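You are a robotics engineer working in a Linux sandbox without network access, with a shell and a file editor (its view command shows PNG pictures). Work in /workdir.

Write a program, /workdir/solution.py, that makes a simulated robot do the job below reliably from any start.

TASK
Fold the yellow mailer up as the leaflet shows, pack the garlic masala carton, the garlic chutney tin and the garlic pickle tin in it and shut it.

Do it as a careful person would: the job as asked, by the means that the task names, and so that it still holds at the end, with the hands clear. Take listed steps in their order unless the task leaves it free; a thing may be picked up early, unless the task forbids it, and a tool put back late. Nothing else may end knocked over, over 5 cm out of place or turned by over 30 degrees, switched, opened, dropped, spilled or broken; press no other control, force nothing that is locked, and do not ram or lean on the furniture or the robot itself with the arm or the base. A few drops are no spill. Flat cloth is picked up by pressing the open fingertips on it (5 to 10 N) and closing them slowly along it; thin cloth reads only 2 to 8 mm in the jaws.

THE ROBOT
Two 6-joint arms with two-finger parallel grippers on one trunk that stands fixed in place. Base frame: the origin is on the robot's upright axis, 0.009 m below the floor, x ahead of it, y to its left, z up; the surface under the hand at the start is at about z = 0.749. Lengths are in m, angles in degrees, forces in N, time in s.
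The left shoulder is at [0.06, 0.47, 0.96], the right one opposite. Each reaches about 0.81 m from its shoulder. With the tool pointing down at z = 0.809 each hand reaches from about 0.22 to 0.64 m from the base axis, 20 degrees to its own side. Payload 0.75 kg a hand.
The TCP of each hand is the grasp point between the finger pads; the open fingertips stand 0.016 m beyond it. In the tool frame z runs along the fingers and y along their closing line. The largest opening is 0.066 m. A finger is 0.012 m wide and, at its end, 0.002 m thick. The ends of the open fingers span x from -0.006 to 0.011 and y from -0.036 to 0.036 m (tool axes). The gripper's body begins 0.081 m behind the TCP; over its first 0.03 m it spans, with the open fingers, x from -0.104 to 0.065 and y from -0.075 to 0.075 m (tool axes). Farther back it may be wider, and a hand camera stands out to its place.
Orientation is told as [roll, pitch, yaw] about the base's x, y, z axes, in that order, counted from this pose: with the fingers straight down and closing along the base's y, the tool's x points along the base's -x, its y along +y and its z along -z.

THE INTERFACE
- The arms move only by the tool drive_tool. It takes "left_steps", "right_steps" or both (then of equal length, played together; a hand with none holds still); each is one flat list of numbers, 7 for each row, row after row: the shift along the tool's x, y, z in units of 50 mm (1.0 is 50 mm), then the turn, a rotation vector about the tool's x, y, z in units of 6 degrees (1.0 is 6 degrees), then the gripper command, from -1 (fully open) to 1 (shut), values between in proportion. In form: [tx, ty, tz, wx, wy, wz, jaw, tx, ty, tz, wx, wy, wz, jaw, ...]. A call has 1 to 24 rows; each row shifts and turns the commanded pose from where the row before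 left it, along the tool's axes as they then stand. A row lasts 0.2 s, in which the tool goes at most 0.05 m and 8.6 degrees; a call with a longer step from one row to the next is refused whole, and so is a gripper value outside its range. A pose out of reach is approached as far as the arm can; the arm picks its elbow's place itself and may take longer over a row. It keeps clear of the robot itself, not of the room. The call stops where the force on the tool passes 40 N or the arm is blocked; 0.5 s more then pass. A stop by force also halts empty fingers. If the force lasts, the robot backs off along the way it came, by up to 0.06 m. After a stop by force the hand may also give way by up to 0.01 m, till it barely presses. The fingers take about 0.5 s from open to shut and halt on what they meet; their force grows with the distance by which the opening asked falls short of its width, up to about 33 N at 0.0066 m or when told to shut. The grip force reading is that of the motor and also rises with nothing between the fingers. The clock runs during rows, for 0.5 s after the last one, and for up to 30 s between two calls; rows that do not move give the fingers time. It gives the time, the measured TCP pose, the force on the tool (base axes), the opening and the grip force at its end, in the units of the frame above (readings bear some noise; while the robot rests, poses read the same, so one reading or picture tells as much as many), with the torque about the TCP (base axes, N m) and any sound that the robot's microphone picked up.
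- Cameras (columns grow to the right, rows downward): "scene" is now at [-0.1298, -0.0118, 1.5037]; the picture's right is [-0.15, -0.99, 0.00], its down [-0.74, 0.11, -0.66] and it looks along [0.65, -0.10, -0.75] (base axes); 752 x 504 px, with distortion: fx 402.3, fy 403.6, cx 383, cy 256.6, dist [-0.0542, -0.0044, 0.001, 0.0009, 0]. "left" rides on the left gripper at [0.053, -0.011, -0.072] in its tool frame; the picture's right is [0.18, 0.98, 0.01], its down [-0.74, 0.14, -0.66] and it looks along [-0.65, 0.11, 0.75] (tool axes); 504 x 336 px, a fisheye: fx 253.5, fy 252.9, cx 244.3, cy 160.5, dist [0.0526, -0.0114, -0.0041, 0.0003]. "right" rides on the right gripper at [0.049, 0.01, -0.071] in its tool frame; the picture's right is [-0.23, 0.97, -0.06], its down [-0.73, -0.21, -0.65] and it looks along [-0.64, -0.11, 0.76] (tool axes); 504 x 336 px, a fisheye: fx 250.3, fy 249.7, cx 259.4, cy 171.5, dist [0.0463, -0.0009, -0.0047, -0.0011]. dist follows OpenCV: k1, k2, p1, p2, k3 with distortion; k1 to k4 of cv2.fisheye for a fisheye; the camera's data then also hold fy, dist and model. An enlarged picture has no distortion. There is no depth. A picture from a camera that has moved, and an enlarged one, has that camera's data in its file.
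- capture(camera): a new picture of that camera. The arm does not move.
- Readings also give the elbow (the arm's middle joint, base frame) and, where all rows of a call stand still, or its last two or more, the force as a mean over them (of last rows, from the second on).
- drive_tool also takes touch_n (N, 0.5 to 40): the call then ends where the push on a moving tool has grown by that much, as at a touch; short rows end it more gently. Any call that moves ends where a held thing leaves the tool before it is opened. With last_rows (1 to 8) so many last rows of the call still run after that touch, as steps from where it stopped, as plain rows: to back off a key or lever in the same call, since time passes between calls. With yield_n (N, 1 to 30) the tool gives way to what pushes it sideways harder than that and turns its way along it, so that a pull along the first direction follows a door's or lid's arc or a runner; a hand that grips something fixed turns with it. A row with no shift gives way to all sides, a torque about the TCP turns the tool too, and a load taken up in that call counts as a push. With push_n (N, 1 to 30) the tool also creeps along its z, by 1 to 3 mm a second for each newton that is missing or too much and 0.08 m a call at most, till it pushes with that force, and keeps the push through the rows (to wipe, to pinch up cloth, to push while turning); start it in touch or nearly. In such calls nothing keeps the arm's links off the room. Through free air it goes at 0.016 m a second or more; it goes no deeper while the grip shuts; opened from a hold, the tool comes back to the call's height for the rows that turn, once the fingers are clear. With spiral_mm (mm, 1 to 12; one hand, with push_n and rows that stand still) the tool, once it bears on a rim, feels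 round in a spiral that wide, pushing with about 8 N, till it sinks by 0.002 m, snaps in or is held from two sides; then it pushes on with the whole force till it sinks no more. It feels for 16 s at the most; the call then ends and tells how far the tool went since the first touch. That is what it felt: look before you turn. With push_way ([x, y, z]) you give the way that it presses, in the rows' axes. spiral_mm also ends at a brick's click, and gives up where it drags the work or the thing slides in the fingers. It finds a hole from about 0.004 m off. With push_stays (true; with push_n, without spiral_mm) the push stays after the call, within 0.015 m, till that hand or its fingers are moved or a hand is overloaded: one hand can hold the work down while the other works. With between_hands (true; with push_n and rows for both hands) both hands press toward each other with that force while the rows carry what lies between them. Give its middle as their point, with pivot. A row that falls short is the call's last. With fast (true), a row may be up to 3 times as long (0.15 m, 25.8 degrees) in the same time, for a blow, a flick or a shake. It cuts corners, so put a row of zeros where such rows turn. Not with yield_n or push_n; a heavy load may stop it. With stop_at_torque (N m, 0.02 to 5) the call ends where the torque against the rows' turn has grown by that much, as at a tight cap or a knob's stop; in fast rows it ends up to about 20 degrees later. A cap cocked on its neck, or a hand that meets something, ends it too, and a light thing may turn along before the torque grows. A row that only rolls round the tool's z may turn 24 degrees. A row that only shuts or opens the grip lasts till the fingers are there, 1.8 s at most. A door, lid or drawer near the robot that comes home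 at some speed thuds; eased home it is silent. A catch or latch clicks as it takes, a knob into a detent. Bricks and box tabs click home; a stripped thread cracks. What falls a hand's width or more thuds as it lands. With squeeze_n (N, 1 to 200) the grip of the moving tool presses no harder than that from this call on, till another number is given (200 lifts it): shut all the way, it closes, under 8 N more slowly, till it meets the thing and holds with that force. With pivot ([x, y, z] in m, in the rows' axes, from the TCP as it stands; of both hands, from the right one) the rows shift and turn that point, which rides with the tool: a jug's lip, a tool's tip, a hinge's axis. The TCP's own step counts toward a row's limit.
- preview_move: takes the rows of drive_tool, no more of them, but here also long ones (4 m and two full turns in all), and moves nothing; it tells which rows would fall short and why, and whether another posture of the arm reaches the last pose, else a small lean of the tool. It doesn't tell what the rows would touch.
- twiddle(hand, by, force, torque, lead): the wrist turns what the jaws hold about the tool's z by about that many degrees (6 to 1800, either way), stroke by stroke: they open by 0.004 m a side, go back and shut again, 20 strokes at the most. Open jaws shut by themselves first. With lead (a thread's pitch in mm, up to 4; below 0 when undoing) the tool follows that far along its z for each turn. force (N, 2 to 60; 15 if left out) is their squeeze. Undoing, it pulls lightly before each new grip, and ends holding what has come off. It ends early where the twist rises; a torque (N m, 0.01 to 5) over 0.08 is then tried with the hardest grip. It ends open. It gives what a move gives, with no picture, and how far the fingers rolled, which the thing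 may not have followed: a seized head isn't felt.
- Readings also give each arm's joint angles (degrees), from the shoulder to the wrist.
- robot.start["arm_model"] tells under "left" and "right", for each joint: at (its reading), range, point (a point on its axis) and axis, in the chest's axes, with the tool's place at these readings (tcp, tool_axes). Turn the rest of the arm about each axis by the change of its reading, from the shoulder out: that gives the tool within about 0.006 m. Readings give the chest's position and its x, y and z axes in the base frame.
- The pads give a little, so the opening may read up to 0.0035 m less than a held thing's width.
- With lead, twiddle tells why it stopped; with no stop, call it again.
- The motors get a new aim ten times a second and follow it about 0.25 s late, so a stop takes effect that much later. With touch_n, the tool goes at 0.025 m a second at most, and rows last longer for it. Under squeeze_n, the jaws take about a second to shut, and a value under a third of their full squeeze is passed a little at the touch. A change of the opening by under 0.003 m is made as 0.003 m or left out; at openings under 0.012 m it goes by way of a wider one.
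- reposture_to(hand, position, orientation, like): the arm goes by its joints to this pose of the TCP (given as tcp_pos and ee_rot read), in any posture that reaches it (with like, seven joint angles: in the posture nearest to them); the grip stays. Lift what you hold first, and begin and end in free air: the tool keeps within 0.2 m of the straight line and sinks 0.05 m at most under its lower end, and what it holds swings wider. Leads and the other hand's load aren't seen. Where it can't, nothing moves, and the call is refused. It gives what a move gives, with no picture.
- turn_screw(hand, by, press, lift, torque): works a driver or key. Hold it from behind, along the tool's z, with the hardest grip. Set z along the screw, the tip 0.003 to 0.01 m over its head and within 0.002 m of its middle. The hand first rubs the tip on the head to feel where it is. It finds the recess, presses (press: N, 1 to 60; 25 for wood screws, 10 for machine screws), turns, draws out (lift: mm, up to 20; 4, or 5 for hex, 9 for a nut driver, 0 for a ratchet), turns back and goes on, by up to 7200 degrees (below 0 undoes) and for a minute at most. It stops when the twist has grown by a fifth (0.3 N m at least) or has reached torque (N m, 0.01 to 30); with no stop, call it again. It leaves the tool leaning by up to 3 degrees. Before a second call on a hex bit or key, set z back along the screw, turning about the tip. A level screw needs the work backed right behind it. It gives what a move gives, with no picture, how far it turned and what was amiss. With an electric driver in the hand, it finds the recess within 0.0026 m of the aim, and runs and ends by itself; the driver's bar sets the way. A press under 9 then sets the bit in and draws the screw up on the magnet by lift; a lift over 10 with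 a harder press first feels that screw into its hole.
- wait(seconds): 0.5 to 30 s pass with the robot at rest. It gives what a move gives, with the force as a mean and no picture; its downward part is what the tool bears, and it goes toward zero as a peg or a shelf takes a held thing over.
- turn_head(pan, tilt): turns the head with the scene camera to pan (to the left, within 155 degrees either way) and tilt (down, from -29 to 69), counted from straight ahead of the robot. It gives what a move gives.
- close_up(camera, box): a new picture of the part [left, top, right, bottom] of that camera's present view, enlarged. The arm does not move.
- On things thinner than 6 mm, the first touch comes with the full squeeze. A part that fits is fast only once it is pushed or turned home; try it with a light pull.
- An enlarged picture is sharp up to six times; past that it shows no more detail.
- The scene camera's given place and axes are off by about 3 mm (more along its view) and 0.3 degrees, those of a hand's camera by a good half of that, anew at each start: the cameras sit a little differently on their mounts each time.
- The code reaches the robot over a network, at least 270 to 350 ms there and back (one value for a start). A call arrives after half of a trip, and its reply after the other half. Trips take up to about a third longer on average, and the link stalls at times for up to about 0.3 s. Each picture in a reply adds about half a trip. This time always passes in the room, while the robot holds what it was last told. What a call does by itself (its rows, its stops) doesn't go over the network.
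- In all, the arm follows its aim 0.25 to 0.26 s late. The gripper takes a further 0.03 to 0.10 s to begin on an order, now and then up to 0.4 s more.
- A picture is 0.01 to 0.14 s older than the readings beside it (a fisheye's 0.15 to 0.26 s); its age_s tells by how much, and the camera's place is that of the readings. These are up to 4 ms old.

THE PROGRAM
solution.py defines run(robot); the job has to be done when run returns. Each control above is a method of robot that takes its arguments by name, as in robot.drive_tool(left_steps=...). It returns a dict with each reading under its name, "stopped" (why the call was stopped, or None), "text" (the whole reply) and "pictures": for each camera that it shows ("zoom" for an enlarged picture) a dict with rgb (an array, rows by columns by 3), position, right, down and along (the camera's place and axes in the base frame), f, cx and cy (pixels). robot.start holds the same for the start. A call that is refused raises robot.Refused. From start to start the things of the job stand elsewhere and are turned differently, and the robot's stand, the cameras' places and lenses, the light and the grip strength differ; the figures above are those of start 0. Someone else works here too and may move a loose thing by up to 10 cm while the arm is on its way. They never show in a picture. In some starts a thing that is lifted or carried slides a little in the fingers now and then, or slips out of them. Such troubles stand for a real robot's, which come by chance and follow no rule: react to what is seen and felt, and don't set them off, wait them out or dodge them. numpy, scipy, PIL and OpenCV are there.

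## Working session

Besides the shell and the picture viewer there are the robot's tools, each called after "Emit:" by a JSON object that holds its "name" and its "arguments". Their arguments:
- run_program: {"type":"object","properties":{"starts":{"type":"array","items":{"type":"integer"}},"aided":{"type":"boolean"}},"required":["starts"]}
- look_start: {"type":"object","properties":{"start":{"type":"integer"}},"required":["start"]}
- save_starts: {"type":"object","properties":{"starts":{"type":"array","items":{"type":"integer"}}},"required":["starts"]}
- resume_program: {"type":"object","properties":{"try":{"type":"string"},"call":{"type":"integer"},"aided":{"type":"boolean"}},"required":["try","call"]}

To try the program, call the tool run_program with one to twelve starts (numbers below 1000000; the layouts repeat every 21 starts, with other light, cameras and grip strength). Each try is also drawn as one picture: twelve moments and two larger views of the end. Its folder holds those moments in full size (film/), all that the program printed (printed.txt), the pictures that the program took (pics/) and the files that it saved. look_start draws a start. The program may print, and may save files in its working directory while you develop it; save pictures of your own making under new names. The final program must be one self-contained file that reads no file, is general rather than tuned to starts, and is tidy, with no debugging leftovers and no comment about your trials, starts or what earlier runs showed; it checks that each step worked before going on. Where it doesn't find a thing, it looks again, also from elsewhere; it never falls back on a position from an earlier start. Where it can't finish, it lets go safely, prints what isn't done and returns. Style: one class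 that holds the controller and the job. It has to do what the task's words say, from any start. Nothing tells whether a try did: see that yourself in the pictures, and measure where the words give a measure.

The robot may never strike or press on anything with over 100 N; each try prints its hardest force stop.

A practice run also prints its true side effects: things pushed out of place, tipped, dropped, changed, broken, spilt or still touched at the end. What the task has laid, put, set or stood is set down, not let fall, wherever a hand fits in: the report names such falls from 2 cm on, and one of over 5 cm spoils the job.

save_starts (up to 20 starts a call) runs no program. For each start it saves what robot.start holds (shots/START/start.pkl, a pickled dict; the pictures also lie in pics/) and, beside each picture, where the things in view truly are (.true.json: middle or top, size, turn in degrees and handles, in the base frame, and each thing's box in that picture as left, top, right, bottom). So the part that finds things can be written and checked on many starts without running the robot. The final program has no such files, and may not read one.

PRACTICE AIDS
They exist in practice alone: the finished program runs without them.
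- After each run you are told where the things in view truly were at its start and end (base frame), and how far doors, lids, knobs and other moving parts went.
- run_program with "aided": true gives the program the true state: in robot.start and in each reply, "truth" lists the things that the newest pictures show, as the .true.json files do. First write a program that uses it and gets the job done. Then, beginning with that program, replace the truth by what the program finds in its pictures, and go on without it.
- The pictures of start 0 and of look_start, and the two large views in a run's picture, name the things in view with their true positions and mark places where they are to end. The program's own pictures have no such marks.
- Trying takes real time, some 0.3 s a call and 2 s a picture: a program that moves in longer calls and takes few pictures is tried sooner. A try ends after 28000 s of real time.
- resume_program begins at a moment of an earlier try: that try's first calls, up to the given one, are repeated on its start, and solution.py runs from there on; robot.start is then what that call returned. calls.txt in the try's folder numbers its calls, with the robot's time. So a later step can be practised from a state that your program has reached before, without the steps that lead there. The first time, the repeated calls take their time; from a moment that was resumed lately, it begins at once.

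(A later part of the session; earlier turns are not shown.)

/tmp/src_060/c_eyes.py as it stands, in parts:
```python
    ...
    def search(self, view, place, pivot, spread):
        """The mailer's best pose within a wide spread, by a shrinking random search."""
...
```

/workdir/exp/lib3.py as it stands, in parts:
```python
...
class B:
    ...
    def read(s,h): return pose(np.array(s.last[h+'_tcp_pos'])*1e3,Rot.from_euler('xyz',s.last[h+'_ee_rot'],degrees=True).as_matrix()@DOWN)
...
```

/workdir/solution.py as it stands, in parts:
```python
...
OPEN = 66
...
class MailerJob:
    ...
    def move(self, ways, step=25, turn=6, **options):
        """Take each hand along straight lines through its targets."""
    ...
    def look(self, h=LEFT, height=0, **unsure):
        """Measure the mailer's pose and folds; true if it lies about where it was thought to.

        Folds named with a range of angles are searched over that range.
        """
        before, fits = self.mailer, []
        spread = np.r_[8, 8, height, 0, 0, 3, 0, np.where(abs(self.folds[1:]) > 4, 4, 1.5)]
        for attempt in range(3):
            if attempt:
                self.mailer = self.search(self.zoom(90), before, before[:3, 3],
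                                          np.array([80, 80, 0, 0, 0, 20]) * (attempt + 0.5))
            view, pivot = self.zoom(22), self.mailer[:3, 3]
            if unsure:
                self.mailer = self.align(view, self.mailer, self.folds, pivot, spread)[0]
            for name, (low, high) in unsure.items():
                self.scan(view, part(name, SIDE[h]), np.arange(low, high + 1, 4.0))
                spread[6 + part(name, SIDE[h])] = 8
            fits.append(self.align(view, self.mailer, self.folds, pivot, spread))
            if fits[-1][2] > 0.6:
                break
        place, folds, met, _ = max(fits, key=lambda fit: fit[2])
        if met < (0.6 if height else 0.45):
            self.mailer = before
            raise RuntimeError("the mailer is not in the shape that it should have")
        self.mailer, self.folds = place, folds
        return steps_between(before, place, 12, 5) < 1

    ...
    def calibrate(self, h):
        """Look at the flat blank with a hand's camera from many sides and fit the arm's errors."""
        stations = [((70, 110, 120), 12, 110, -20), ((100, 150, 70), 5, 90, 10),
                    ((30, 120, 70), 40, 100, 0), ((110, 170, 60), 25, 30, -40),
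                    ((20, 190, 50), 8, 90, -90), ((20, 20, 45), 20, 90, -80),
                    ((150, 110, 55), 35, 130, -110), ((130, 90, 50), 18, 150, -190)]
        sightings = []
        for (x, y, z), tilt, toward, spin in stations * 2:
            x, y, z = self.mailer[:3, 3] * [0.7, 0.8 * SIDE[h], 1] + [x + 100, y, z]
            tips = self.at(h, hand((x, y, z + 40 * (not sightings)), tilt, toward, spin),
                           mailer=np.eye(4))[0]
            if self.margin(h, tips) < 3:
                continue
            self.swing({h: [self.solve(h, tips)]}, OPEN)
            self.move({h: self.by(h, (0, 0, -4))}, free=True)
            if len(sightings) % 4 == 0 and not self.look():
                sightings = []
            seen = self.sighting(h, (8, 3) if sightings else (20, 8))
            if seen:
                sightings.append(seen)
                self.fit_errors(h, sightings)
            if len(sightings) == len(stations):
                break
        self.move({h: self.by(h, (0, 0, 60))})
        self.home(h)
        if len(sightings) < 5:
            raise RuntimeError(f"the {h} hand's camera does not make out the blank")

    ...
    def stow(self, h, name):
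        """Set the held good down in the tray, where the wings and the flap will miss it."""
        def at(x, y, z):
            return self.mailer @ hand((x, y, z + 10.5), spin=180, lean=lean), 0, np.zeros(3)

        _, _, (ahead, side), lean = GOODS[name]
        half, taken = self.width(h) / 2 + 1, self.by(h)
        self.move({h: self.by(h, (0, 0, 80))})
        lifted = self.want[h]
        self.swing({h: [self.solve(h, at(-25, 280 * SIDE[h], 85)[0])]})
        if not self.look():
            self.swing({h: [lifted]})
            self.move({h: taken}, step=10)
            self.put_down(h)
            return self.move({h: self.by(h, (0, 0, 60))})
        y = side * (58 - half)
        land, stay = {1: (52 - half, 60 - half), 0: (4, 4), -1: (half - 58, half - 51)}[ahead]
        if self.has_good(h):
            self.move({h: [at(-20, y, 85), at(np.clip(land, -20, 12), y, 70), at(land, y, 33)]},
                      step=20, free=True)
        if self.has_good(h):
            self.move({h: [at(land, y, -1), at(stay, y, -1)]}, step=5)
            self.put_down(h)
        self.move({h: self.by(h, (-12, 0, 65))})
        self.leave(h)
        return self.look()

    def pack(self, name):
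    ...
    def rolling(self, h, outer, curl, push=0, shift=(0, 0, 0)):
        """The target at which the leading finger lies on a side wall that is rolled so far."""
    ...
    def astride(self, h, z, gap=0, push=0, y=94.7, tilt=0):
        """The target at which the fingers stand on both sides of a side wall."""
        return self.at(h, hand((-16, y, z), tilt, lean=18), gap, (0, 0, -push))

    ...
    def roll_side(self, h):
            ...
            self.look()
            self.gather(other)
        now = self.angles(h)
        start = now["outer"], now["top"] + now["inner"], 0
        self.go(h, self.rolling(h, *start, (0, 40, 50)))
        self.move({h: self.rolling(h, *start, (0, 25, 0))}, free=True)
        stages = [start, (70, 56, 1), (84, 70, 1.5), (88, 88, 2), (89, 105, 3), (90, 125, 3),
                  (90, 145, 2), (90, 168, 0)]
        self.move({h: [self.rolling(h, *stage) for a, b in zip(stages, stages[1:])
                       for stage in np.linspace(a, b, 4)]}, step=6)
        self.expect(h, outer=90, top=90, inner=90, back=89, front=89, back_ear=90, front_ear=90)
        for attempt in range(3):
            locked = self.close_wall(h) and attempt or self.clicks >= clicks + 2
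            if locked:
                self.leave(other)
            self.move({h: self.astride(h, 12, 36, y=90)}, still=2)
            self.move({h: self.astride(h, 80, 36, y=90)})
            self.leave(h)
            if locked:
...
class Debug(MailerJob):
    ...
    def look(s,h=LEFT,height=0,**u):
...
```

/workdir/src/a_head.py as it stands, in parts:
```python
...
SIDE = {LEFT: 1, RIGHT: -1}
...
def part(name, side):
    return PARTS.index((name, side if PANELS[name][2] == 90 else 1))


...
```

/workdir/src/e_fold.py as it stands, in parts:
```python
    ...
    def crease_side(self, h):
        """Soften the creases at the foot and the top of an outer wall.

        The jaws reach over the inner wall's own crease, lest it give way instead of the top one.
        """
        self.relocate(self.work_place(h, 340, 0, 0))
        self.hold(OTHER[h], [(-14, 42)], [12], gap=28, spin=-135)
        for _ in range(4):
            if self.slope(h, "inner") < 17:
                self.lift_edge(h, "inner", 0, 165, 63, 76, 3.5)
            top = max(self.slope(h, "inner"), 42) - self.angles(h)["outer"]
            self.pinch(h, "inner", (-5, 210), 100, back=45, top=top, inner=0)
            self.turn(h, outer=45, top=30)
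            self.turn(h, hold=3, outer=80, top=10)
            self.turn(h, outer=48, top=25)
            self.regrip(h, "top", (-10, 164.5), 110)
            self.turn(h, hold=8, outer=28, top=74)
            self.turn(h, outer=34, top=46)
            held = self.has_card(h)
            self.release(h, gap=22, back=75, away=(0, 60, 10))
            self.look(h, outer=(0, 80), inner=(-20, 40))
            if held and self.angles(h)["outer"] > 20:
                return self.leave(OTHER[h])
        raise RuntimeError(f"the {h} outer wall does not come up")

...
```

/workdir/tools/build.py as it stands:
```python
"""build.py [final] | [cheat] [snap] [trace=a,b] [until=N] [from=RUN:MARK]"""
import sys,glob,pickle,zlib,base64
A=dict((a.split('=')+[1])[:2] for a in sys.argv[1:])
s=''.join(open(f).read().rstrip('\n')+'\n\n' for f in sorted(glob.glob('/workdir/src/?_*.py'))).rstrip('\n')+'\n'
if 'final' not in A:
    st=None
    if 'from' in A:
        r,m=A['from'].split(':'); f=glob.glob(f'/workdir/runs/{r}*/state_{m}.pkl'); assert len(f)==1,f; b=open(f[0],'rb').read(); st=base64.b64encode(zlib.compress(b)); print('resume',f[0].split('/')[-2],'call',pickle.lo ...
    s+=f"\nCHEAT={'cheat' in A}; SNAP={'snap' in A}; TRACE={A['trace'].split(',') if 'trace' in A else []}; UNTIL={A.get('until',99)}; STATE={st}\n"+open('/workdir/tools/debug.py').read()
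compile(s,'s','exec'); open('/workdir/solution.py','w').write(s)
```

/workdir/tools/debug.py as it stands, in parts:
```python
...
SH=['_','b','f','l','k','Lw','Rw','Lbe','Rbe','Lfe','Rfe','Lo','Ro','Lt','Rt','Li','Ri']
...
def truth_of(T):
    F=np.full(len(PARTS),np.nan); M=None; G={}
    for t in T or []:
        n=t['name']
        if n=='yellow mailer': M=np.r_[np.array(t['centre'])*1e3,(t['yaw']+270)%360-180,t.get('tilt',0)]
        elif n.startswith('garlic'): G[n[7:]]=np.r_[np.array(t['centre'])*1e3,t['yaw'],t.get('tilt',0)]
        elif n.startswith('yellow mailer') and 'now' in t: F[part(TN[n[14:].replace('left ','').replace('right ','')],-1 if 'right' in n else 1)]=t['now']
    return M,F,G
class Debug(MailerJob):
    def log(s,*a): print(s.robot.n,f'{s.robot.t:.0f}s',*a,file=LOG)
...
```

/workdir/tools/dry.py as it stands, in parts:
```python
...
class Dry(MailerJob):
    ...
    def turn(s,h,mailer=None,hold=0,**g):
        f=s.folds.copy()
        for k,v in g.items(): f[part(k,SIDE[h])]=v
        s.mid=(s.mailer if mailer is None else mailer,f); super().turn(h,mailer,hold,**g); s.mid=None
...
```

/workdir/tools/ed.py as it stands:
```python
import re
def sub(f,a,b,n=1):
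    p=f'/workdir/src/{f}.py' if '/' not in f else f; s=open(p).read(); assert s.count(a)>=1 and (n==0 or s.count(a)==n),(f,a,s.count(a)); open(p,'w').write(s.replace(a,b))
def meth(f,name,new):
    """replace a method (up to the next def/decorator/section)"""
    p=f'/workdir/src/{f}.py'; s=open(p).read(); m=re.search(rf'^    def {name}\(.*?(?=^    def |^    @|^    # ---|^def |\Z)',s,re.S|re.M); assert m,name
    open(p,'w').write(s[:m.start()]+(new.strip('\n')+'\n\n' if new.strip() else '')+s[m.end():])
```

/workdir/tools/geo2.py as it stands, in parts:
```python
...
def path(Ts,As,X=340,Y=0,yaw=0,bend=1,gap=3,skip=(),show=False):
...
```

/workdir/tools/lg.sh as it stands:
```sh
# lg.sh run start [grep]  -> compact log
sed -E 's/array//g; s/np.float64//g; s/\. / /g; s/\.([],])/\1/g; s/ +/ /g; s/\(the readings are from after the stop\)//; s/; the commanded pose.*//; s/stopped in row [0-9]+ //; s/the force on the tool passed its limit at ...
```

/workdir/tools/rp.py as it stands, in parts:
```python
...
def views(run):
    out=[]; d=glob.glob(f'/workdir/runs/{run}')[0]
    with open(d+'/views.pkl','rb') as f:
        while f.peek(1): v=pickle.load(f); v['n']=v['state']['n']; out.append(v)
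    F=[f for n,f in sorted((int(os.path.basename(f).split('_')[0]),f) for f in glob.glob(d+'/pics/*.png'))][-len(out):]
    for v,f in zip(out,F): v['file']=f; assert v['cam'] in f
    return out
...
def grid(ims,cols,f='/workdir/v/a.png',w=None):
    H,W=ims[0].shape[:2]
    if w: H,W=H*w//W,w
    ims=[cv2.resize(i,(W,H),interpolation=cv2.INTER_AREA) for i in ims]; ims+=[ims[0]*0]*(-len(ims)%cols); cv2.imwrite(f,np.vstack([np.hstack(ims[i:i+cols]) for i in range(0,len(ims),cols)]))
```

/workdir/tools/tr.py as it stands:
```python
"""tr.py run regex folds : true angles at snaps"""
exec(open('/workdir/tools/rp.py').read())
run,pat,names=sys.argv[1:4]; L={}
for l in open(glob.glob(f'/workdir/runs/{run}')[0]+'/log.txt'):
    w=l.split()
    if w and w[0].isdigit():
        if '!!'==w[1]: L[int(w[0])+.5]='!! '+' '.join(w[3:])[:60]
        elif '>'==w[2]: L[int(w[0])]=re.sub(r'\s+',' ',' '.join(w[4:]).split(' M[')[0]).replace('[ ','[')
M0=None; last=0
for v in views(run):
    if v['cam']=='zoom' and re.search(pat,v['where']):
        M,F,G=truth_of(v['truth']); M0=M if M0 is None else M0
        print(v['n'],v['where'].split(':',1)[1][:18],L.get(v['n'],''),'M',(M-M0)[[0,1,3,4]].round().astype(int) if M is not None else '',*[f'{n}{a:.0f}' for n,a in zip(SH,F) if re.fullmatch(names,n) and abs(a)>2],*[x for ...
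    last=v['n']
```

```bash
cd /workdir && cat tools/rp.py; cat > tools/sides.py <<'E'
"""sides.py runs : t,i truth along the side steps"""
exec(open('/workdir/tools/rp.py').read())
for d in sorted(sum([glob.glob(f'/workdir/runs/{r}') for r in sys.argv[1:]],[])):
    run=d.split('/')[-1]; out=[]; log=open(d+'/log.txt').read()
    steps=[(int(m[1]),m[2]) for m in re.finditer(r'^(\d+) \d+s STEP (.*)',log,re.M)]
    clicks=[(int(m[1]),m[2]) for m in re.finditer(r'^(\d+) +!! (\S+) None click',log,re.M)]
    for h in SIDE:
        k=[i for i,s in enumerate(steps) if s[1]==f'raising the {h} outer wall']
        if not k: continue
        a=steps[k[0]][0]; b=steps[k[0]+2][0] if k[0]+2<len(steps) else 9999; o=f'{run[:3]}_{run[9:]} {h[0]}{1 if "ears" in steps[k[0]-1][1] else 2}'
        for v in views(run):
            if a<v['n']<=b and v['cam']=='zoom' and not re.search('hold:1[15]',v['where']) or a<v['n']<=b and re.search(r'roll_side:2\d.hold:11',v['where']):
                M,F,G=truth_of(v['truth']); g=lambda n:F[part(n,SIDE[h])]
                w=v['where'].split('.look')[0].split('.')[-1]
                o+=f' |{w[:4]} '+(f'b{g("back"):.0f} f{g("front"):.0f} ' if w[:4]=='crea' else '')+f'o{g("outer"):.0f} t{g("top"):.0f} i{g("inner"):.0f}'
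        print(o,[w.split('.',1)[1][11:13] for n,w in clicks if a<n<=b])
E
export OMP_NUM_THREADS=1; python tools/sides.py '060_*' '061_*'
```

```text
"""replay helpers"""
import sys,pickle,glob,os,re
exec(compile(''.join(open(f).read() for f in sorted(glob.glob('/workdir/src/?_*.py'))),'job','exec'))
_d=open('/workdir/tools/debug.py').read(); exec(_d[_d.index('TN='):_d.index('LOG=')]); exec(_d[_d.index('def truth_of'):_d.index('class Debug')])
np.set_printoptions(precision=1,suppress=True,linewidth=200)
def views(run):
    out=[]; d=glob.glob(f'/workdir/runs/{run}')[0]
    with open(d+'/views.pkl','rb') as f:
        while f.peek(1): v=pickle.load(f); v['n']=v['state']['n']; out.append(v)
    F=[f for n,f in sorted((int(os.path.basename(f).split('_')[0]),f) for f in glob.glob(d+'/pics/*.png'))][-len(out):]
    for v,f in zip(out,F): v['file']=f; assert v['cam'] in f
    return out
class Fake:
    start=pickle.load(open('/workdir/shots/0/start.pkl','rb'))
    def capture(s,camera): return s.out
    def close_up(s,camera,box): return s.out
J=MailerJob(Fake())
def load(v,j=J):
    import copy
    j.__dict__.update(copy.deepcopy(v['state'])); w={k:x for k,x in v['view'].items() if k not in('pose','mount','arms')}; w['rgb']=cv2.imread(v['file'])[...,::-1].copy(); j.robot.out={'pictures':{v['cam']:w},**v['state']['reply']}
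    if j.scene: j.scene['yellow']=np.zeros((504,752))
    return j.picture('scene',1) if v['cam']=='zoom' else j.picture(v['cam'])
def draw(view,place,folds,k=1,j=J):
    im=cv2.resize(view['rgb'][...,::-1],None,fx=k,fy=k)
    for p in j.outline(view,place,folds)[1]: cv2.circle(im,tuple(np.int32((p+.5)*k)),1,(0,0,255),-1)
    return im
def grid(ims,cols,f='/workdir/v/a.png',w=None):
    H,W=ims[0].shape[:2]
    if w: H,W=H*w//W,w
    ims=[cv2.resize(i,(W,H),interpolation=cv2.INTER_AREA) for i in ims]; ims+=[ims[0]*0]*(-len(ims)%cols); cv2.imwrite(f,np.vstack([np.hstack(ims[i:i+cols]) for i in range(0,len(ims),cols)]))
060_21 l2 |lift onan t1 i32 |crea b87 f88 onan t34 i23 |hold o90 t80 i99 |roll o90 t88 i92 ['20']
060_21 r1 |lift onan t27 i6 |crea b78 f82 onan t40 i4 |roll onan t40 i4 |hold o90 t83 i96 |roll o90 t90 i90 ['18']
060_22 l2 |lift onan t6 i30 |crea b88 f88 onan t33 i22 |hold o90 t79 i100 |roll o90 t90 i90 ['20']
060_22 r1 |lift onan t8 i26 |crea b78 f83 onan t34 i20 |roll onan t34 i20 |hold o90 t81 i99 |roll o90 t87 i92 ['20']
060_27 l1 |lift onan t9 i28 |crea b78 f82 onan t35 i21 |roll onan t35 i21 |hold o90 t80 i99 |roll o90 t88 i91 ['20']
060_27 r2 |lift onan t6 i29 |crea b88 f88 onan t34 i22 |hold o90 t81 i98 |roll o90 t88 i92 ['20']
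060_28 l1 |lift onan t1 i36 |crea b77 f83 onan t31 i26 |roll onan t31 i26 |hold o90 t79 i100 |roll o90 t86 i93 ['20']
060_28 r2 |lift onan t4 i31 |crea b88 f88 onan t32 i23 |hold o90 t79 i100 |roll o90 t79 i100 ['20']
060_29 l1 |lift onan t15 i18 |crea b78 f82 onan t38 i14 |roll onan t38 i14 |hold o90 t82 i97 |roll o90 t90 i90 ['15']
060_29 r2 |lift onan t-0 i-0 |lift onan t-0 i-0 |lift onan t1 i1 |lift onan t3 i34 |crea b88 f88 onan t33 i24 |hold o90 t80 i100 |roll o90 t88 i92 ['20']
060_30 l1 |lift onan t4 i32 |crea b76 f82 onan t29 i25 |roll onan t29 i25 |hold o90 t78 i101 |roll o90 t88 i92 ['20']
060_30 r2 |lift onan t4 i31 |crea b88 f88 onan t30 i23 |hold o90 t80 i100 |roll o90 t88 i92 ['20']
060_31 l1 |lift onan t5 i30 |crea b78 f83 onan t33 i23 |roll onan t32 i23 |hold o90 t82 i97 |roll o90 t87 i92 ['19']
060_31 r2 |lift onan t-2 i1 |lift onan t-1 i3 |lift onan t4 i29 |crea b87 f88 onan t34 i22 |hold o90 t84 i96 |roll o90 t88 i92 ['18']
061_25 l1 |lift onan t4 i31 |crea b78 f83 onan t32 i24 |roll o31 t32 i24 |roll onan t74 inan |hold o90 t78 i101 |roll o90 t90 i90 ['20']
061_25 r2 |lift onan tnan i30 |crea b87 f88 onan t28 i22 |hold o90 t79 i100 |roll o90 t90 i90 ['20']
061_26 l2 |lift onan tnan i4 |crea b87 f88 onan t40 i3 |hold o90 t84 i96 |roll o90 t91 i89 ['18']
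061_26 r1 |lift onan t4 i31 |crea b77 f82 onan t30 i24 |roll o33 t30 i24 |hold o90 t80 i99 |roll o90 t90 i89 ['15']
061_32 l1 |lift onan t7 i29 |crea b76 f82 onan t31 i22 |roll o34 t30 i22 |roll onan t75 inan |hold o90 t80 i99 |roll o90 t89 i91 ['20']
061_32 r2 |lift onan tnan i8 |crea b88 f88 onan t39 i5 |hold o90 t81 i98 |roll o90 t91 i88 ['15']
061_33 l2 |lift onan tnan i-0 |lift onan tnan i37 |crea b87 f88 onan t28 i28 |roll onan t41 inan |roll onan t36 i70 |roll onan t36 i70 |roll onan t36 i70 |roll onan tnan i60 |roll onan tnan i60 |roll onan tnan i60 []
061_33 r1 |lift onan t5 i29 |crea b78 f83 onan t29 i22 |roll o33 t29 i22 |hold o90 t80 i99 |roll o90 t89 i91 ['18']
061_34 l1 |lift onan t6 i29 |crea b76 f82 onan t32 i22 |roll o32 t32 i22 |hold o90 t78 i101 |roll o90 t90 i90 ['20']
061_34 r2 |lift onan tnan i23 |crea b87 f88 onan t32 i17 |hold o90 t80 i99 |roll o90 t90 i89 ['15']
061_35 l1 |lift onan t8 i28 |crea b78 f82 onan t33 i21 |roll o32 t33 i21 |hold o90 t83 i96 |roll o90 t88 i91 ['15']
061_35 r2 |lift onan t6 i30 |crea b88 f88 onan t35 i22 |hold o90 t79 i100 |roll o90 t90 i90 ['20']
061_36 l2 |lift onan tnan i30 |crea b88 f88 onan t35 i22 |hold o90 t79 i100 |roll o90 t91 i88 ['20']
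061_36 r1 |lift onan t4 i31 |crea b78 f83 onan t33 i24 |roll o34 t33 i24 |hold o90 t78 i101 |roll o90 t89 i91 ['20']
061_44 l1 |lift onan t5 i30 |crea b78 f83 onan t33 i23 |roll o34 t33 i23 |hold o90 t80 i99 |roll o90 t88 i92 ['20']
061_44 r2 |lift onan t4 i30 |crea b88 f88 onan t33 i23 |hold o90 t80 i100 |roll o90 t90 i89 ['20']
```

```bash
cd /workdir && export OMP_NUM_THREADS=1 && python - <<'E'
exec(open('/workdir/tools/rp.py').read())
V=[v for v in views('061_start33') if v['n'] in (345,389,397,425,456)]
for v in V:
    M,F,G=truth_of(v['truth']); print(v['n'],[f'{n}{a:.0f}' for n,a in zip(SH,F) if abs(a)>2])
grid([cv2.imread(v['file']) for v in V[:4]],2,w=760)
E
for s in 44 25 26 32 33 34 35 36; do W=100 bash tools/lg.sh 061 $s 'crease_side:6.hold' | awk '{printf "%s %s %s | ", $7,$8,$10}'; echo; done
```

```text
345 ['b88', 'f90', 'Lbe80', 'Rbe90', 'Lfe81', 'Rfe90', 'Ro90', 'Rt89', 'Ri90']
389 ['b87', 'f88', 'Rbe90', 'Lfe82', 'Rfe90', 'Ro90', 'Lt28', 'Rt89', 'Li28', 'Ri91']
397 ['b87', 'f88', 'Rbe90', 'Rfe90', 'Ro90', 'Lt28', 'Rt89', 'Li28', 'Ri91']
425 ['b88', 'f88', 'Rbe90', 'Rfe90', 'Ro90', 'Lt41', 'Rt89', 'Ri90']
456 ['f91', 'Rbe90', 'Rfe90', 'Ro90', 'Lt36', 'Rt89', 'Li70', 'Ri90']
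M[335.3 2.6 0.9] | M[335.5 2.9 0.9] | M[332.9 1.4 2.2] | M[330.8 11.7 2.9] | 
M[335.6 2.6 -1.6] | M[335.7 2.7 -1.6] | M[328.8 11.5 1.5] | M[325.6 19.5 0.3] | 
M[330.5 -5.8 -3.8] | M[330.3 -5.7 -3.8] | M[330.1 -5.2 -5.1] | M[331.5 -9.5 -6.5] | 
M[332.8 5.5 -1.8] | M[332.9 5.5 -1.8] | M[327.8 8.8 2.5] | M[324.8 15.7 1.7] | 
M[333 -0.2 2.9] | M[333.2 -0.3 2.9] | M[330 -2.2 1 | M[326.6 -12.4 0.6] | 
M[344.6 -1.8 -3.4] | M[344.7 -1.5 -3.4] | M[342.5 3.7 -0.9] | M[340.1 13.5 -1 | 
M[325.5 4.5 -1 | M[325.7 4.4 -0.9] | M[321.3 5.5 1 | M[318.8 14 0.7] | 
M[332.7 2.1 1.7] | M[333 1.5 1.7] | M[331.5 -0.7 0.5] | M[328.7 -11.9 0.8] | 
```

View /workdir/v/a.png

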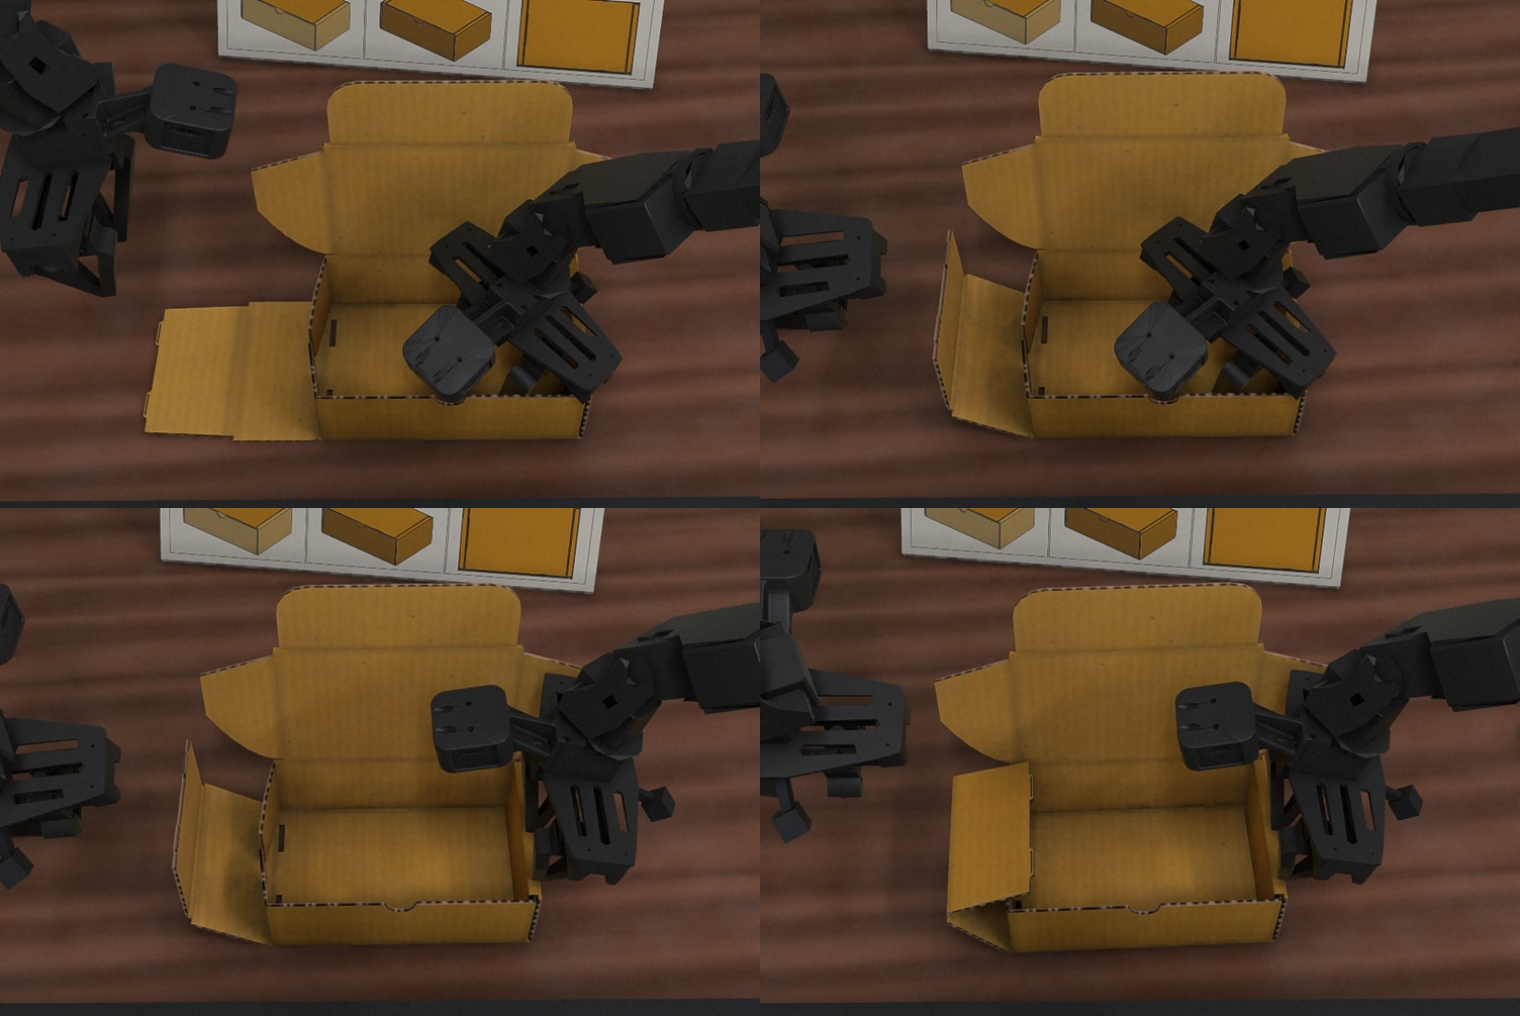

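```bash
cd /workdir && python tools/build.py snap trace=roll_side from=061_start33:8 until=9 && python - <<'E'
s=open('/workdir/solution.py').read()
a='''        self.move({h: [self.rolling(h, *stage) for a, b in zip(stages, stages[1:])
                       for stage in np.linspace(a, b, 4)]}, step=6)
'''
assert a in s
s=s.replace(a,'''        for a, b in zip(stages, stages[1:]): self.move({h: [self.rolling(h, *stage) for stage in np.linspace(a, b, 4)]}, step=6)

''').replace("for attempt in range(3):\n            locked","for attempt in range(1):\n            locked").replace('''            self.look()
            self.move({h: [self.astride(h, z, OPEN''','''            return self.look()
            self.move({h: [self.astride(h, z, OPEN''')
open('/workdir/solution.py','w').write(s)
E
```

```text
resume 061_start33 call 391
```

Emit:
{"name": "resume_program", "arguments": {"try": "061_start33", "call": 391, "aided": true}}

```text
start 33: the program ran to its end; ended at 1060 s after 84 calls; force stops 0; side effects: none; picture: runs/062_start33/film.png
truly, at the start (base frame, m): yellow mailer middle [0.27, -0.109, 0.742], turned -80.0 degrees; garlic masala carton middle [0.569, -0.23, 0.751], turned 175.0 degrees; yellow mailer inside top [0.274, -0.108, 0.744], turned -80.0 degrees; garlic chutney tin middle [0.322, 0.317, 0.751], turned -57.0 degrees; garlic pickle tin middle [0.439, -0.326, 0.752], turned -16.0 degrees; yellow mailer left back ear middle [0.339, 0.028, 0.742], turned to 0.0 degrees (shut 90.0, open 0.0); yellow mailer left lid wing middle [0.433, 0.034, 0.742], turned to 0.0 degrees (shut 90.0, open 0.0); yellow mailer left wall top middle [0.241, 0.054, 0.742], turned to 0.0 degrees (shut 90.0, open 0.0); yellow mailer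 left outer wall middle [0.247, 0.019, 0.742], turned to 0.0 degrees (shut 90.0, open 0.0); yellow mailer left inner wall middle [0.234, 0.087, 0.742], turned to 0.0 degrees (shut 90.0, open 0.0); yellow mailer back wall middle [0.362, -0.092, 0.742], turned to -0.0 degrees (shut 90.0, open 0.0); yellow mailer lid middle [0.452, -0.075, 0.742], turned to -0.0 degrees (shut 90.0, open 0.0); yellow mailer right inner wall middle [0.306, -0.304, 0.742], turned to 0.0 degrees (shut 90.0, open 0.0); yellow mailer left front ear middle [0.158, -0.005, 0.742], turned to -0.0 degrees (shut 90.0, open 0.0); yellow mailer right wall top middle [0.3, -0.271, 0.742], turned to 0.0 degrees (shut 90.0, open 0.0); yellow mailer right back ear middle [0.383, -0.212, 0.742], turned to 0.0 degrees (shut 90.0, open 0.0)
truly, at the end (base frame, m): yellow mailer middle [0.322, -0.02, 0.742], turned -88.0 degrees; garlic masala carton middle [0.567, -0.397, 0.751], turned 175.0 degrees; yellow mailer inside top [0.326, -0.02, 0.744], turned -88.0 degrees; garlic chutney tin middle [0.437, 0.419, 0.751], turned -57.0 degrees; garlic pickle tin middle [0.446, -0.381, 0.752], turned -16.0 degrees; yellow mailer right lid wing middle [0.392, -0.128, 0.866], turned to 0.2 degrees (shut 90.0, open 0.0); yellow mailer right wall top middle [0.325, -0.115, 0.805], turned to 88.8 degrees (shut 90.0, open 0.0); yellow mailer right outer wall middle [0.325, -0.118, 0.774], turned to 89.5 degrees (shut 90.0, open 0.0); yellow mailer right back ear middle [0.36, -0.113, 0.773], turned to 89.5 degrees (shut 90.0, open 0.0); yellow mailer right inner wall middle [0.325, -0.111, 0.774], turned to 90.5 degrees (shut 90.0, open 0.0); yellow mailer right front ear middle [0.29, -0.116, 0.773], turned to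 89.5 degrees (shut 90.0, open 0.0); yellow mailer tuck flap middle [0.392, -0.017, 0.953], turned to -0.0 degrees (shut 90.0, open 0.0); yellow mailer lid middle [0.388, -0.017, 0.865], turned to -0.6 degrees (shut 90.0, open 0.0); yellow mailer left wall top middle [0.317, 0.118, 0.795], turned to 41.8 degrees (shut 90.0, open 0.0); yellow mailer left lid wing middle [0.384, 0.093, 0.866], turned to -0.7 degrees (shut 90.0, open 0.0)
truly, parts that move: yellow mailer left back ear turns from 90 (shut) to 0 (open) degrees: 0 at the start, -4.6 to 133.9 on the way, 85.4 at the end; yellow mailer left lid wing turns from 90 (shut) to 0 (open) degrees: 0 at the start, -0.7 to 0 on the way, -0.7 at the end; yellow mailer left wall top turns from 90 (shut) to 0 (open) degrees: 0 at the start, -0.5 to 72.9 on the way, 41.8 at the end; yellow mailer left outer wall turns from 90 (shut) to 0 (open) degrees: 0 at the start, -1.9 to 90.5 on the way, 51.4 at the end; yellow mailer left inner wall turns from 90 (shut) to 0 (open) degrees: 0 at the start, -0.3 to 123.1 on the way, 70 at the end; yellow mailer back wall turns from 90 (shut) to 0 (open) degrees: -0 at the start, -0 to 143.2 on the way, 88.1 at the end; yellow mailer lid turns from 90 (shut) to 0 (open) degrees: -0 at the start, -8.7 to 0.1 on the way, -0.6 at the end; yellow mailer right inner wall turns from 90 (shut) to 0 (open) degrees: 0 at the start, -0.1 to 100.9 on the way, 90.5 at the end
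```

```bash
cd /workdir && export OMP_NUM_THREADS=1 && python tools/tr.py 062_start33 'roll_side' 'b|f|L.*'
```

```text
393 4.hold:10.go:11 r w39.8 off[0.6 -1.8 -1.9] F4 M [0 0 0 0] Lfe82 Lo33 Lt28 Li28
394 4.hold:11.look:11  M [0 0 0 0] Lfe82 Lo33 Lt28 Li28
396 4.hold:12 r w39.8 off[-0.9 -2.4 -2.7] F9 M [0 0 0 0] b87 f88 Lt28 Li28
398 4.hold:13 r w39.8 off[0.7 -0.6 -0.2] F4 M [0 0 0 0] b87 f88 Lt28 Li28
400 4.hold:14 r w39.8 off[-0.6 -1.2 -2.3] F11 M [0 0 0 0] b87 f88 Lt28 Li28
401 4.hold:15.look:11  M [0 0 0 0] b87 f88 Lt28 Li28
404 11.go:11 l w62.1 off[-1.6 1. -0.5] F3 M [0 0 0 0] b87 f88 Lt28 Li28
406 12 l w62.1 off[-1.1 0.9 -1.8] F7 M [0 0 0 0] f88 Lfe82 Lo33 Lt28 Li28
408 15 l w61.9 off[-1.5 2.7 -3.5] F9 M [0 0 0 0] Lbe86 Lfe86 Lo60 Lt33 Li44
410 15 l w61.9 off[-1.4 3.1 -4.2] F9 M [0 0 0 0] Lbe88 Lfe88 Lo71 Lt40 Li53
412 15 l w58.9 off[-1.1 5.3 -5.1] F10 M [0 0 0 0] Lbe88 Lfe88 Lo79 Lt45 Li61
414 15 l w59.1 off[-1.1 5.5 -6.3] F9 M [0 0 0 0] f88 Lbe89 Lfe89 Lo82 Lt51 Li71
416 15 l w51.7 off[-0.9 2.5 -4.5] F8 M [0 0 0 0] f88 Lbe89 Lfe89 Lo85 Lt49 Li86
418 15 l w39.4 off[-0.9 1.4 -2.4] F9 M [0 0 0 0] f88 Lbe89 Lfe89 Lo88 Lt52 Li98
420 15 l w23.1 off[-1.1 1. -2.9] F15 M [0 0 0 0] f88 Lbe90 Lfe90 Lo90 Lt51 Li118
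422 19.close_wall:10 l w9.9 off[-2.8 -0.6 -1.5] F9 M [-1  1  1  0] f88 Lbe90 Lfe90 Lo90 Lt57 Li122
424 19.close_wall:12.r l w8.9 off[-3. 0. -1.9] F12 M [-1  1  1  0] Lbe90 Lfe90 Lo90 Lt60 Li120
426 19.close_wall:18.r l w9.3 off[-3.2 -0.4 0.3] F13 M [-1  1  1  0] Lbe90 Lfe90 Lo90 Lt60 Li119
428 19.close_wall:19.r l w8.9 off[-3.1 -0.4 0.3] F14 M [-1  1  1  0] Lbe90 Lfe90 Lo90 Lt61 Li119
430 19.close_wall:20.r l w8.9 off[-3.8 0.5 -0.3] F19 M [-1  1  1  0] f88 Lbe90 Lfe90 Lo90 Lt62 Li117
432 19.close_wall:18.r l w9.3 off[-3.9 -0.1 -2.4] F14 M [-1  1  1  0] Lbe90 Lfe90 Lo90 Lt62 Li117
434 19.close_wall:19.r l w8.9 off[-4. -0.1 -2.4] F12 M [-1  1  1  0] Lbe90 Lfe90 Lo90 Lt63 Li117
436 19.close_wall:20.r l w8.9 off[-4.5 0.7 -2.9] F15 M [-2  1  2  0] f88 Lbe90 Lfe90 Lo90 Lt65 Li115
438 19.close_wall:18.r l w9.5 off[-5.8 0.2 -3.9] F15 M [-2  2  2  0] Lbe90 Lfe90 Lo90 Lt65 Li115
440 19.close_wall:19.r l w8.9 off[-6. 0.3 -3.9] F8 M [-3  2  2  0] Lbe90 Lfe90 Lo90 Lt65 Li115
442 19.close_wall:20.r l w8.9 off[-6.1 1. -4.4] F15 M [-3  2  2  0] Lbe90 Lfe90 Lo90 Lt67 Li113
444 19.close_wall:18.r l w9.5 off[-6.2 0.4 -5.4] F14 M [-3  2  2  0] Lbe90 Lfe90 Lo90 Lt67 Li113
446 19.close_wall:19.r l w8.9 off[-6.4 0.5 -5.3] F15 M [-3  2  2  0] Lbe90 Lfe90 Lo90 Lt67 Li113
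448 19.close_wall:20.r l w8.9 off[-8.1 1.3 -5.7] F14 M [-4  3  3  0] Lbe90 Lfe90 Lo90 Lt71 Li109
450 19.close_wall:18.r l w9.5 off[-7.4 1.2 -6.3] F15 M [-4  3  3  0] Lbe90 Lfe90 Lo90 Lt71 Li109
452 19.close_wall:19.r l w9.0 off[-7.3 1.2 -6.3] F15 M [-4  3  3  0] Lbe90 Lfe90 Lo90 Lt71 Li109
454 19.close_wall:20.r l w9.2 off[-8. 1.6 -6.7] F13 M [-4  3  3  0] Lbe90 Lfe90 Lo90 Lt73 Li107
456 19.close_wall:21.r l w8.5 off[-7.3 1.5 -6.6] F14 M [-4  3  3  0] Lbe90 Lfe90 Lo90 Lt70 Li110
458 22 l w36.3 off[-2.3 0.3 -2.4] F10 M [-4  3  3  0] f88 Lbe89 Lfe89 Lo89 Lt58 Li102
460 23 l w36.2 off[-1.3 1.5 -3.7] F6 M [-4  3  3  1] Lbe85 Lfe86 Lo52 Lt42 Li70
462 24.leave:4 l w36.2 off[-1.2 1.1 -4.6] F7 M [-4  3  3  1] Lbe85 Lfe86 Lo51 Lt42 Li70
464 24.leave:5 l w36.2 off[-0.9 1.6 -2.6] F10 M [-4  3  3  1] b88 f88 Lt42
465 30.look:11  M [-4  3  3  1] b88 f88 Lt42
```

```bash
cd /workdir; cat tools/dry.py
```

```text
"""dry.py starts [step filter]: dry run of the job on saved layouts, with clearance checks."""
import sys,pickle,inspect,time
exec(compile(''.join(open(f'/workdir/src/{n}.py').read() for n in('a_head','b_arm','c_eyes','d_goods','e_fold')),'job','exec'))
np.set_printoptions(precision=0,suppress=True,linewidth=200)
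LAY=pickle.load(open('/workdir/tools/layouts.pkl','rb'))
def box(x,y,z,d=16): return np.array(np.meshgrid(*[np.linspace(a,b,int((b-a)/d)+2) for a,b in(x,y,z)])).reshape(3,-1).T
BODY=dict(rail=np.vstack([box((-22,26),(-45,45),(-105,-74)),box((-14,16),(-75,75),(-105,-74))]),cam=box((40,62),(-20,20),(-83,-61)),d405=box((-108,-60),(-23,23),(-130,-88)),motor=box((-32,32),(-32,32),(-225,-110),32))
def fingers(g): return np.array([[x,s*(g/2+y),16-d] for d in np.linspace(22,72,5) for x in(-3-d*.38,8+d*.24) for y in(d*.09,min(1.5+d*.46,28)) for s in(1,-1)])
POLY=[]
for n,sd in PARTS:
    p=np.array(PANELS[n][3],float)*[1,sd]
    if PANELS[n][2]!=90: p=np.vstack([p,p*[1,-1]])
    p=cv2.convexHull(np.float32(p))[:,0]; e=np.roll(p,-1,0)-p; m=unit(e[:,::-1]*[1,-1]); m*=np.sign(((p-p.mean(0))*m).sum(1))[:,None]; POLY.append((m,(p*m).sum(1)))
class Dry(MailerJob):
    t=0; W={}; mid=None; Refused=KeyError
    def __init__(s,i):
        s.start=pickle.load(open(f'/workdir/shots/{i}/start.pkl','rb')); s.live=False; super().__init__(s); s.live=True; s.L=LAY[i]; s.true=dict(s.L['goods']); s.held={}; s.W={}
    def joints(s,h): return s.want[h] if s.live else super().joints(h)
    def width(s,h): return s.true[s.held[h][0]][1][0] if h in s.held else s.gap[h] or 8.5
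    def has_card(s,h): return True
    def reposture_to(s,**k): s.t+=3; return s.reply
    def wait(s,t): s.t+=t
    def picture(s,*a): s.t+=1
    def send(s,rows,still,o):
        n=max(map(len,rows.values()))+still; s.t+=n*.2+np.ceil(n/24); s.clicks+=2; return True
    def find_blank(s): s.__dict__.update({k:v for k,v in s.L.items() if k!='goods'})
    def find_table(s): pass
    def find_leaflet(s):
        if s.leaflet is None or abs(heading(s.leaflet))>40: s.leaflet=pose(s.mailer[:3,3],s.table[:3,:3])@pose([370,0,0])
    def sighting(s,*a): s.t+=2; return 1
    def fit_errors(s,h,S): s.W['~'+h[0]]=len(S)
    def spot(s,n,*a): s.goods[n]=s.true[n][0]; s.cur=n; return True
    def look(s,h=LEFT,height=0,**u):
        s.t+=2
        if inspect.stack(0)[1].function=='lift_edge': s.expect(h,**{k:29 for k in u})
        return True
    def rake(s,h,n):
        p=s.true[n][0]; s.true[n]=(pose(-70*unit((p[:3,3]-SHOULDER[h])*[1,1,0]))@p,s.true[n][1]); s.W['RAKE '+n]=0; super().rake(h,n)
    def put_down(s,h):
        n,G=s.held.pop(h); p=s.tips(h)@G; p[2,3]=s.true[n][0][2,3]; s.true[n]=(p,s.true[n][1]); s.gap[h]=s.true[n][1][0]; super().put_down(h)
        if s.folds[1]==0: s.W[f'{n[0]}->{p[:2,3]}']=0
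    def turn(s,h,mailer=None,hold=0,**g):
        f=s.folds.copy()
        for k,v in g.items(): f[part(k,SIDE[h])]=v
        s.mid=(s.mailer if mailer is None else mailer,f); super().turn(h,mailer,hold,**g); s.mid=None
    def play(s,plan,**o):
        if o.get('squeeze_n')==12: h=list(plan[0])[0]; s.held[h]=s.cur,inv(s.tips(h))@s.true[s.cur][0]
        st=[f.function for f in inspect.stack(0) if f.filename=='job' and f.function not in('move','swing','run')]; tag='.'.join(st[::-1][:3])
        def w(k,v,lim):
            if v<lim: s.W[tag+' '+k]=min(s.W.get(tag+' '+k,1e9),round(float(v)))
        for i,row in enumerate(plan):
            f=(i+1)/len(plan); M,F=(blend(s.mailer,s.mid[0],f),s.folds+(s.mid[1]-s.folds)*f) if s.mid else (s.mailer,s.folds); P={}; B=inv(s.shape(M,F)[0]) if CARD else []
            for h in SIDE:
                q,g=row[h][:2] if h in row else (s.want[h],s.gap[h]); g=s.width(h) if h in s.held else g; T=s.tool(h,q); parts={k:apply(T,p) for k,p in {**BODY,'fing':fingers(g)}.items()}; P[h]=p=np.vstack(list(parts.values())); n=h[0]+' '
                if h in row:
                    w(n+'j2',70-q[1],3); w(n+'j3',q[2],20); w(n+'j5',min(126-q[4],q[4]+105),4); w(n+'roll',175-max(abs(q[3]),abs(q[5])),6)
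                    if abs(q[3])>1: w(n+'sing',abs(q[4]),12)
                    w(n+'deck',np.maximum(p[:,0]-178,p[:,2]-833).min(),8); c,r=s.balls(h,q,g); w(n+'armdeck',((c[-9:,::2]-DECK).max(1)-30).min(),8)
                    if s.leaflet is not None: x,y,z=apply(inv(s.leaflet),p).T; w(n+'leaflet',np.maximum(.25*z-x,abs(y)-230).min(),10)
                elif not s.mid: continue
                for k,p in parts.items():
                    if k!='fing': w(n+k+' table',p[:,2].min()-M[2,3]+1.5,6)
                    if 'take' not in tag and 'pack' not in tag and 'aside' not in tag:
                        for nm,(G,sz) in s.true.items(): w(n+k+' '+nm[:4],(abs(apply(inv(G),p))-[sz[1]/2,sz[0]/2,26]).max(1).min(),6)
                    if (k=='fing' and ('turn' in st or 'release' in st or 'pinch' in st)) or st[0] in('shut_lid','roll_side','relocate') and k=='fing' or 'shut_lid' in st and s.gap[LEFT]: continue
                    for (name,sd),b,(m,d) in zip(PARTS,B,POLY):
                        u=apply(b,p); w(f'{n}{k}-{"_lr"[sd]}{name}',np.maximum((u[:,:2]@m.T-d).max(1),abs(u[:,2])-1.5).min(),-1 if k=='fing' else 3)
            w('hands',norm(P[LEFT][::3,None]-P[RIGHT][::3],axis=2).min(),25)
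        return super().play(plan,**o)
CARD='card' in sys.argv
for i in eval(sys.argv[1]):
    d=Dry(i); d.run(); G={}
    for k,v in d.W.items(): G.setdefault(k.split(' ')[0],[]).append(' '.join(k.split(' ')[1:])+f' {v}')
    print(i,f'{d.t:.0f}s',d.work_place(LEFT,345,0,0)[:2,3],' | '.join(k+' '+','.join(v) for k,v in G.items()),flush=True)
```

```bash
cd /workdir && export OMP_NUM_THREADS=1 && rm -rf /tmp/src_061 && cp -r src /tmp/src_061 && python - <<'E'
import sys; sys.path.insert(0,'tools')
from ed import *
sub('e_fold','''            self.turn(h, hold=8, outer=28, top=74)
            self.turn(h, outer=34, top=46)
''','''            self.turn(h, outer=28, top=74)
            self.turn(h, outer=15, top=92)
            self.turn(h, hold=8, outer=4, top=108)
            self.turn(h, outer=34, top=70)
            self.turn(h, hold=3, outer=55, top=52)
            self.turn(h, outer=34, top=58)
''')
sub('e_fold','[(-14, 42)], [12]','[(-14, 32)], [12]')
E
python tools/dry.py "[12]" card | tr '|' '\n' | grep -i crease; python tools/build.py snap trace=crease_side,roll_side from=061_start33:7 until=9
```

```text
 crease_side.turn hands 4,r rail-lfront 1,l rail-lfront -1 
resume 061_start33 call 339
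```

```bash
cd /workdir && export OMP_NUM_THREADS=1 && diff /tmp/src_060/e_fold.py /tmp/src_061/e_fold.py | grep -A3 -B3 -i "hold(" | head -60; cp src/e_fold.py /tmp/e.py; for v in "(-14, 42)], [12], gap=28, spin=-135" "(-10, 50)], [8], gap=28, spin=-135" "(-10, 56)], [14], gap=56, spin=-90" "(-14, 42)], [8], gap=20, spin=-150" "(-14, 42)], [10], gap=16, spin=-165"; do python - "$v" <<'E'
import sys
s=open('/tmp/e.py').read().replace('(-14, 32)], [12], gap=28, spin=-135',sys.argv[1]); open('/workdir/src/e_fold.py','w').write(s)
E
echo "$v"; python tools/dry.py "[12]" card | tr '|' '\n' | grep -i crease; done; cp /tmp/e.py src/e_fold.py
```

```text
3c3
<     def hold(self, h, spots, tilts, z=0, gap=56, force=11):
---
>     def hold(self, h, spots, tilts, z=0, gap=56, force=11, spin=-90):
7c7
<             tips = hand((x - out / 10, y + out, z + height), tilt, spin=-90)
---
--
---
>                 self.free_wall()
257c264
<         self.hold(OTHER[h], [(-15, 44)], [12], gap=28)
---
>         self.hold(OTHER[h], [(-14, 42)], [12], gap=28, spin=-135)
273c280
<                 return
---
--
343d349
<         self.move({other: [self.by(other, (0, 0, 12)), self.by(other, (0, 0, 90))]}, step=20)
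345c351
<             self.hold(other, [(-15, 95)], [14], 62.5, gap=40, force=6)
---
>             self.hold(other, [(-25, 95)], [14], 62.5, gap=40, force=6)
346a353
>             self.go(other, self.at(other, hand((-15, 200, 125), 5, spin=-90), 60))
366c373
<                 self.hold(h, [(-15, 93)], [3], 62.5, gap=40, force=18)
---
>                 self.hold(h, [(-25, 93)], [1], 62.5, gap=40, force=19)
389c396
<             self.free_wall(RIGHT)
---
(-14, 42)], [12], gap=28, spin=-135
 crease_side.turn r rail-lfront 1,hands 13,l rail-lfront -1 
(-10, 50)], [8], gap=28, spin=-135
 crease_side.turn r rail-lfront 1,hands 12,l rail-lfront -1 
(-10, 56)], [14], gap=56, spin=-90
 crease_side.hold l rail-llid 1,l rail-lwing 1,l fing-lfront -1,r rail-lflap -1,r rail-llid -1,r rail-rwing -1 
 crease_side.lift_edge.stroke l rail-llid 1,l rail-lwing 1,r rail-llid 0,r rail-rwing 0 
 crease_side.turn l rail-llid 1,l rail-lwing 1,r rail-lfront 1,hands 15,r rail-llid 0,r rail-rwing 0,l rail-lfront -1 
 crease_side.leave l rail-llid 2,l rail-lwing 1,l fing-lfront -1,r rail-llid -1,r rail-rwing -1,r rail-lflap -1 
(-14, 42)], [8], gap=20, spin=-150
 crease_side.turn r rail-lfront 1,l rail-lfront -1 
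 crease_side.leave r fing-rtop -1 
(-14, 42)], [10], gap=16, spin=-165
 crease_side.turn r rail-lfront 1,l rail-lfront -1 
 crease_side.hold r fing-rinner -1 
 crease_side.lift_edge.stroke r fing-rinner -1 
 crease_side.leave r fing-rinner -1 
```

```bash
cd /workdir && diff /tmp/src_061/e_fold.py src/e_fold.py; ls runs | tail -3; grep -c "SNAP=True" solution.py
```

```text
264c264
<         self.hold(OTHER[h], [(-14, 42)], [12], gap=28, spin=-135)
---
>         self.hold(OTHER[h], [(-14, 32)], [12], gap=28, spin=-135)
274,275c274,279
<             self.turn(h, hold=8, outer=28, top=74)
<             self.turn(h, outer=34, top=46)
---
>             self.turn(h, outer=28, top=74)
>             self.turn(h, outer=15, top=92)
>             self.turn(h, hold=8, outer=4, top=108)
>             self.turn(h, outer=34, top=70)
>             self.turn(h, hold=3, outer=55, top=52)
>             self.turn(h, outer=34, top=58)
061_start36
061_start44
062_start33
1
```

```bash
cd /workdir && export OMP_NUM_THREADS=1 && python - <<'E'
import sys; sys.path.insert(0,'tools')
from ed import *
sub('e_fold','''            self.turn(h, outer=15, top=92)
            self.turn(h, hold=8, outer=4, top=108)
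''','''            self.turn(h, outer=18, top=86)
            self.turn(h, hold=8, outer=8, top=98)
''')
sub('e_fold','[(-14, 32)], [12], gap=28, spin=-135','[(-10, 36)], [5], gap=20, spin=-160')
E
python tools/dry.py "[12,3]" card | tr '|' '\n' | grep -i crease; python tools/build.py snap trace=crease_side,roll_side from=061_start33:7 until=9
```

```text
resume 061_start33 call 339
```

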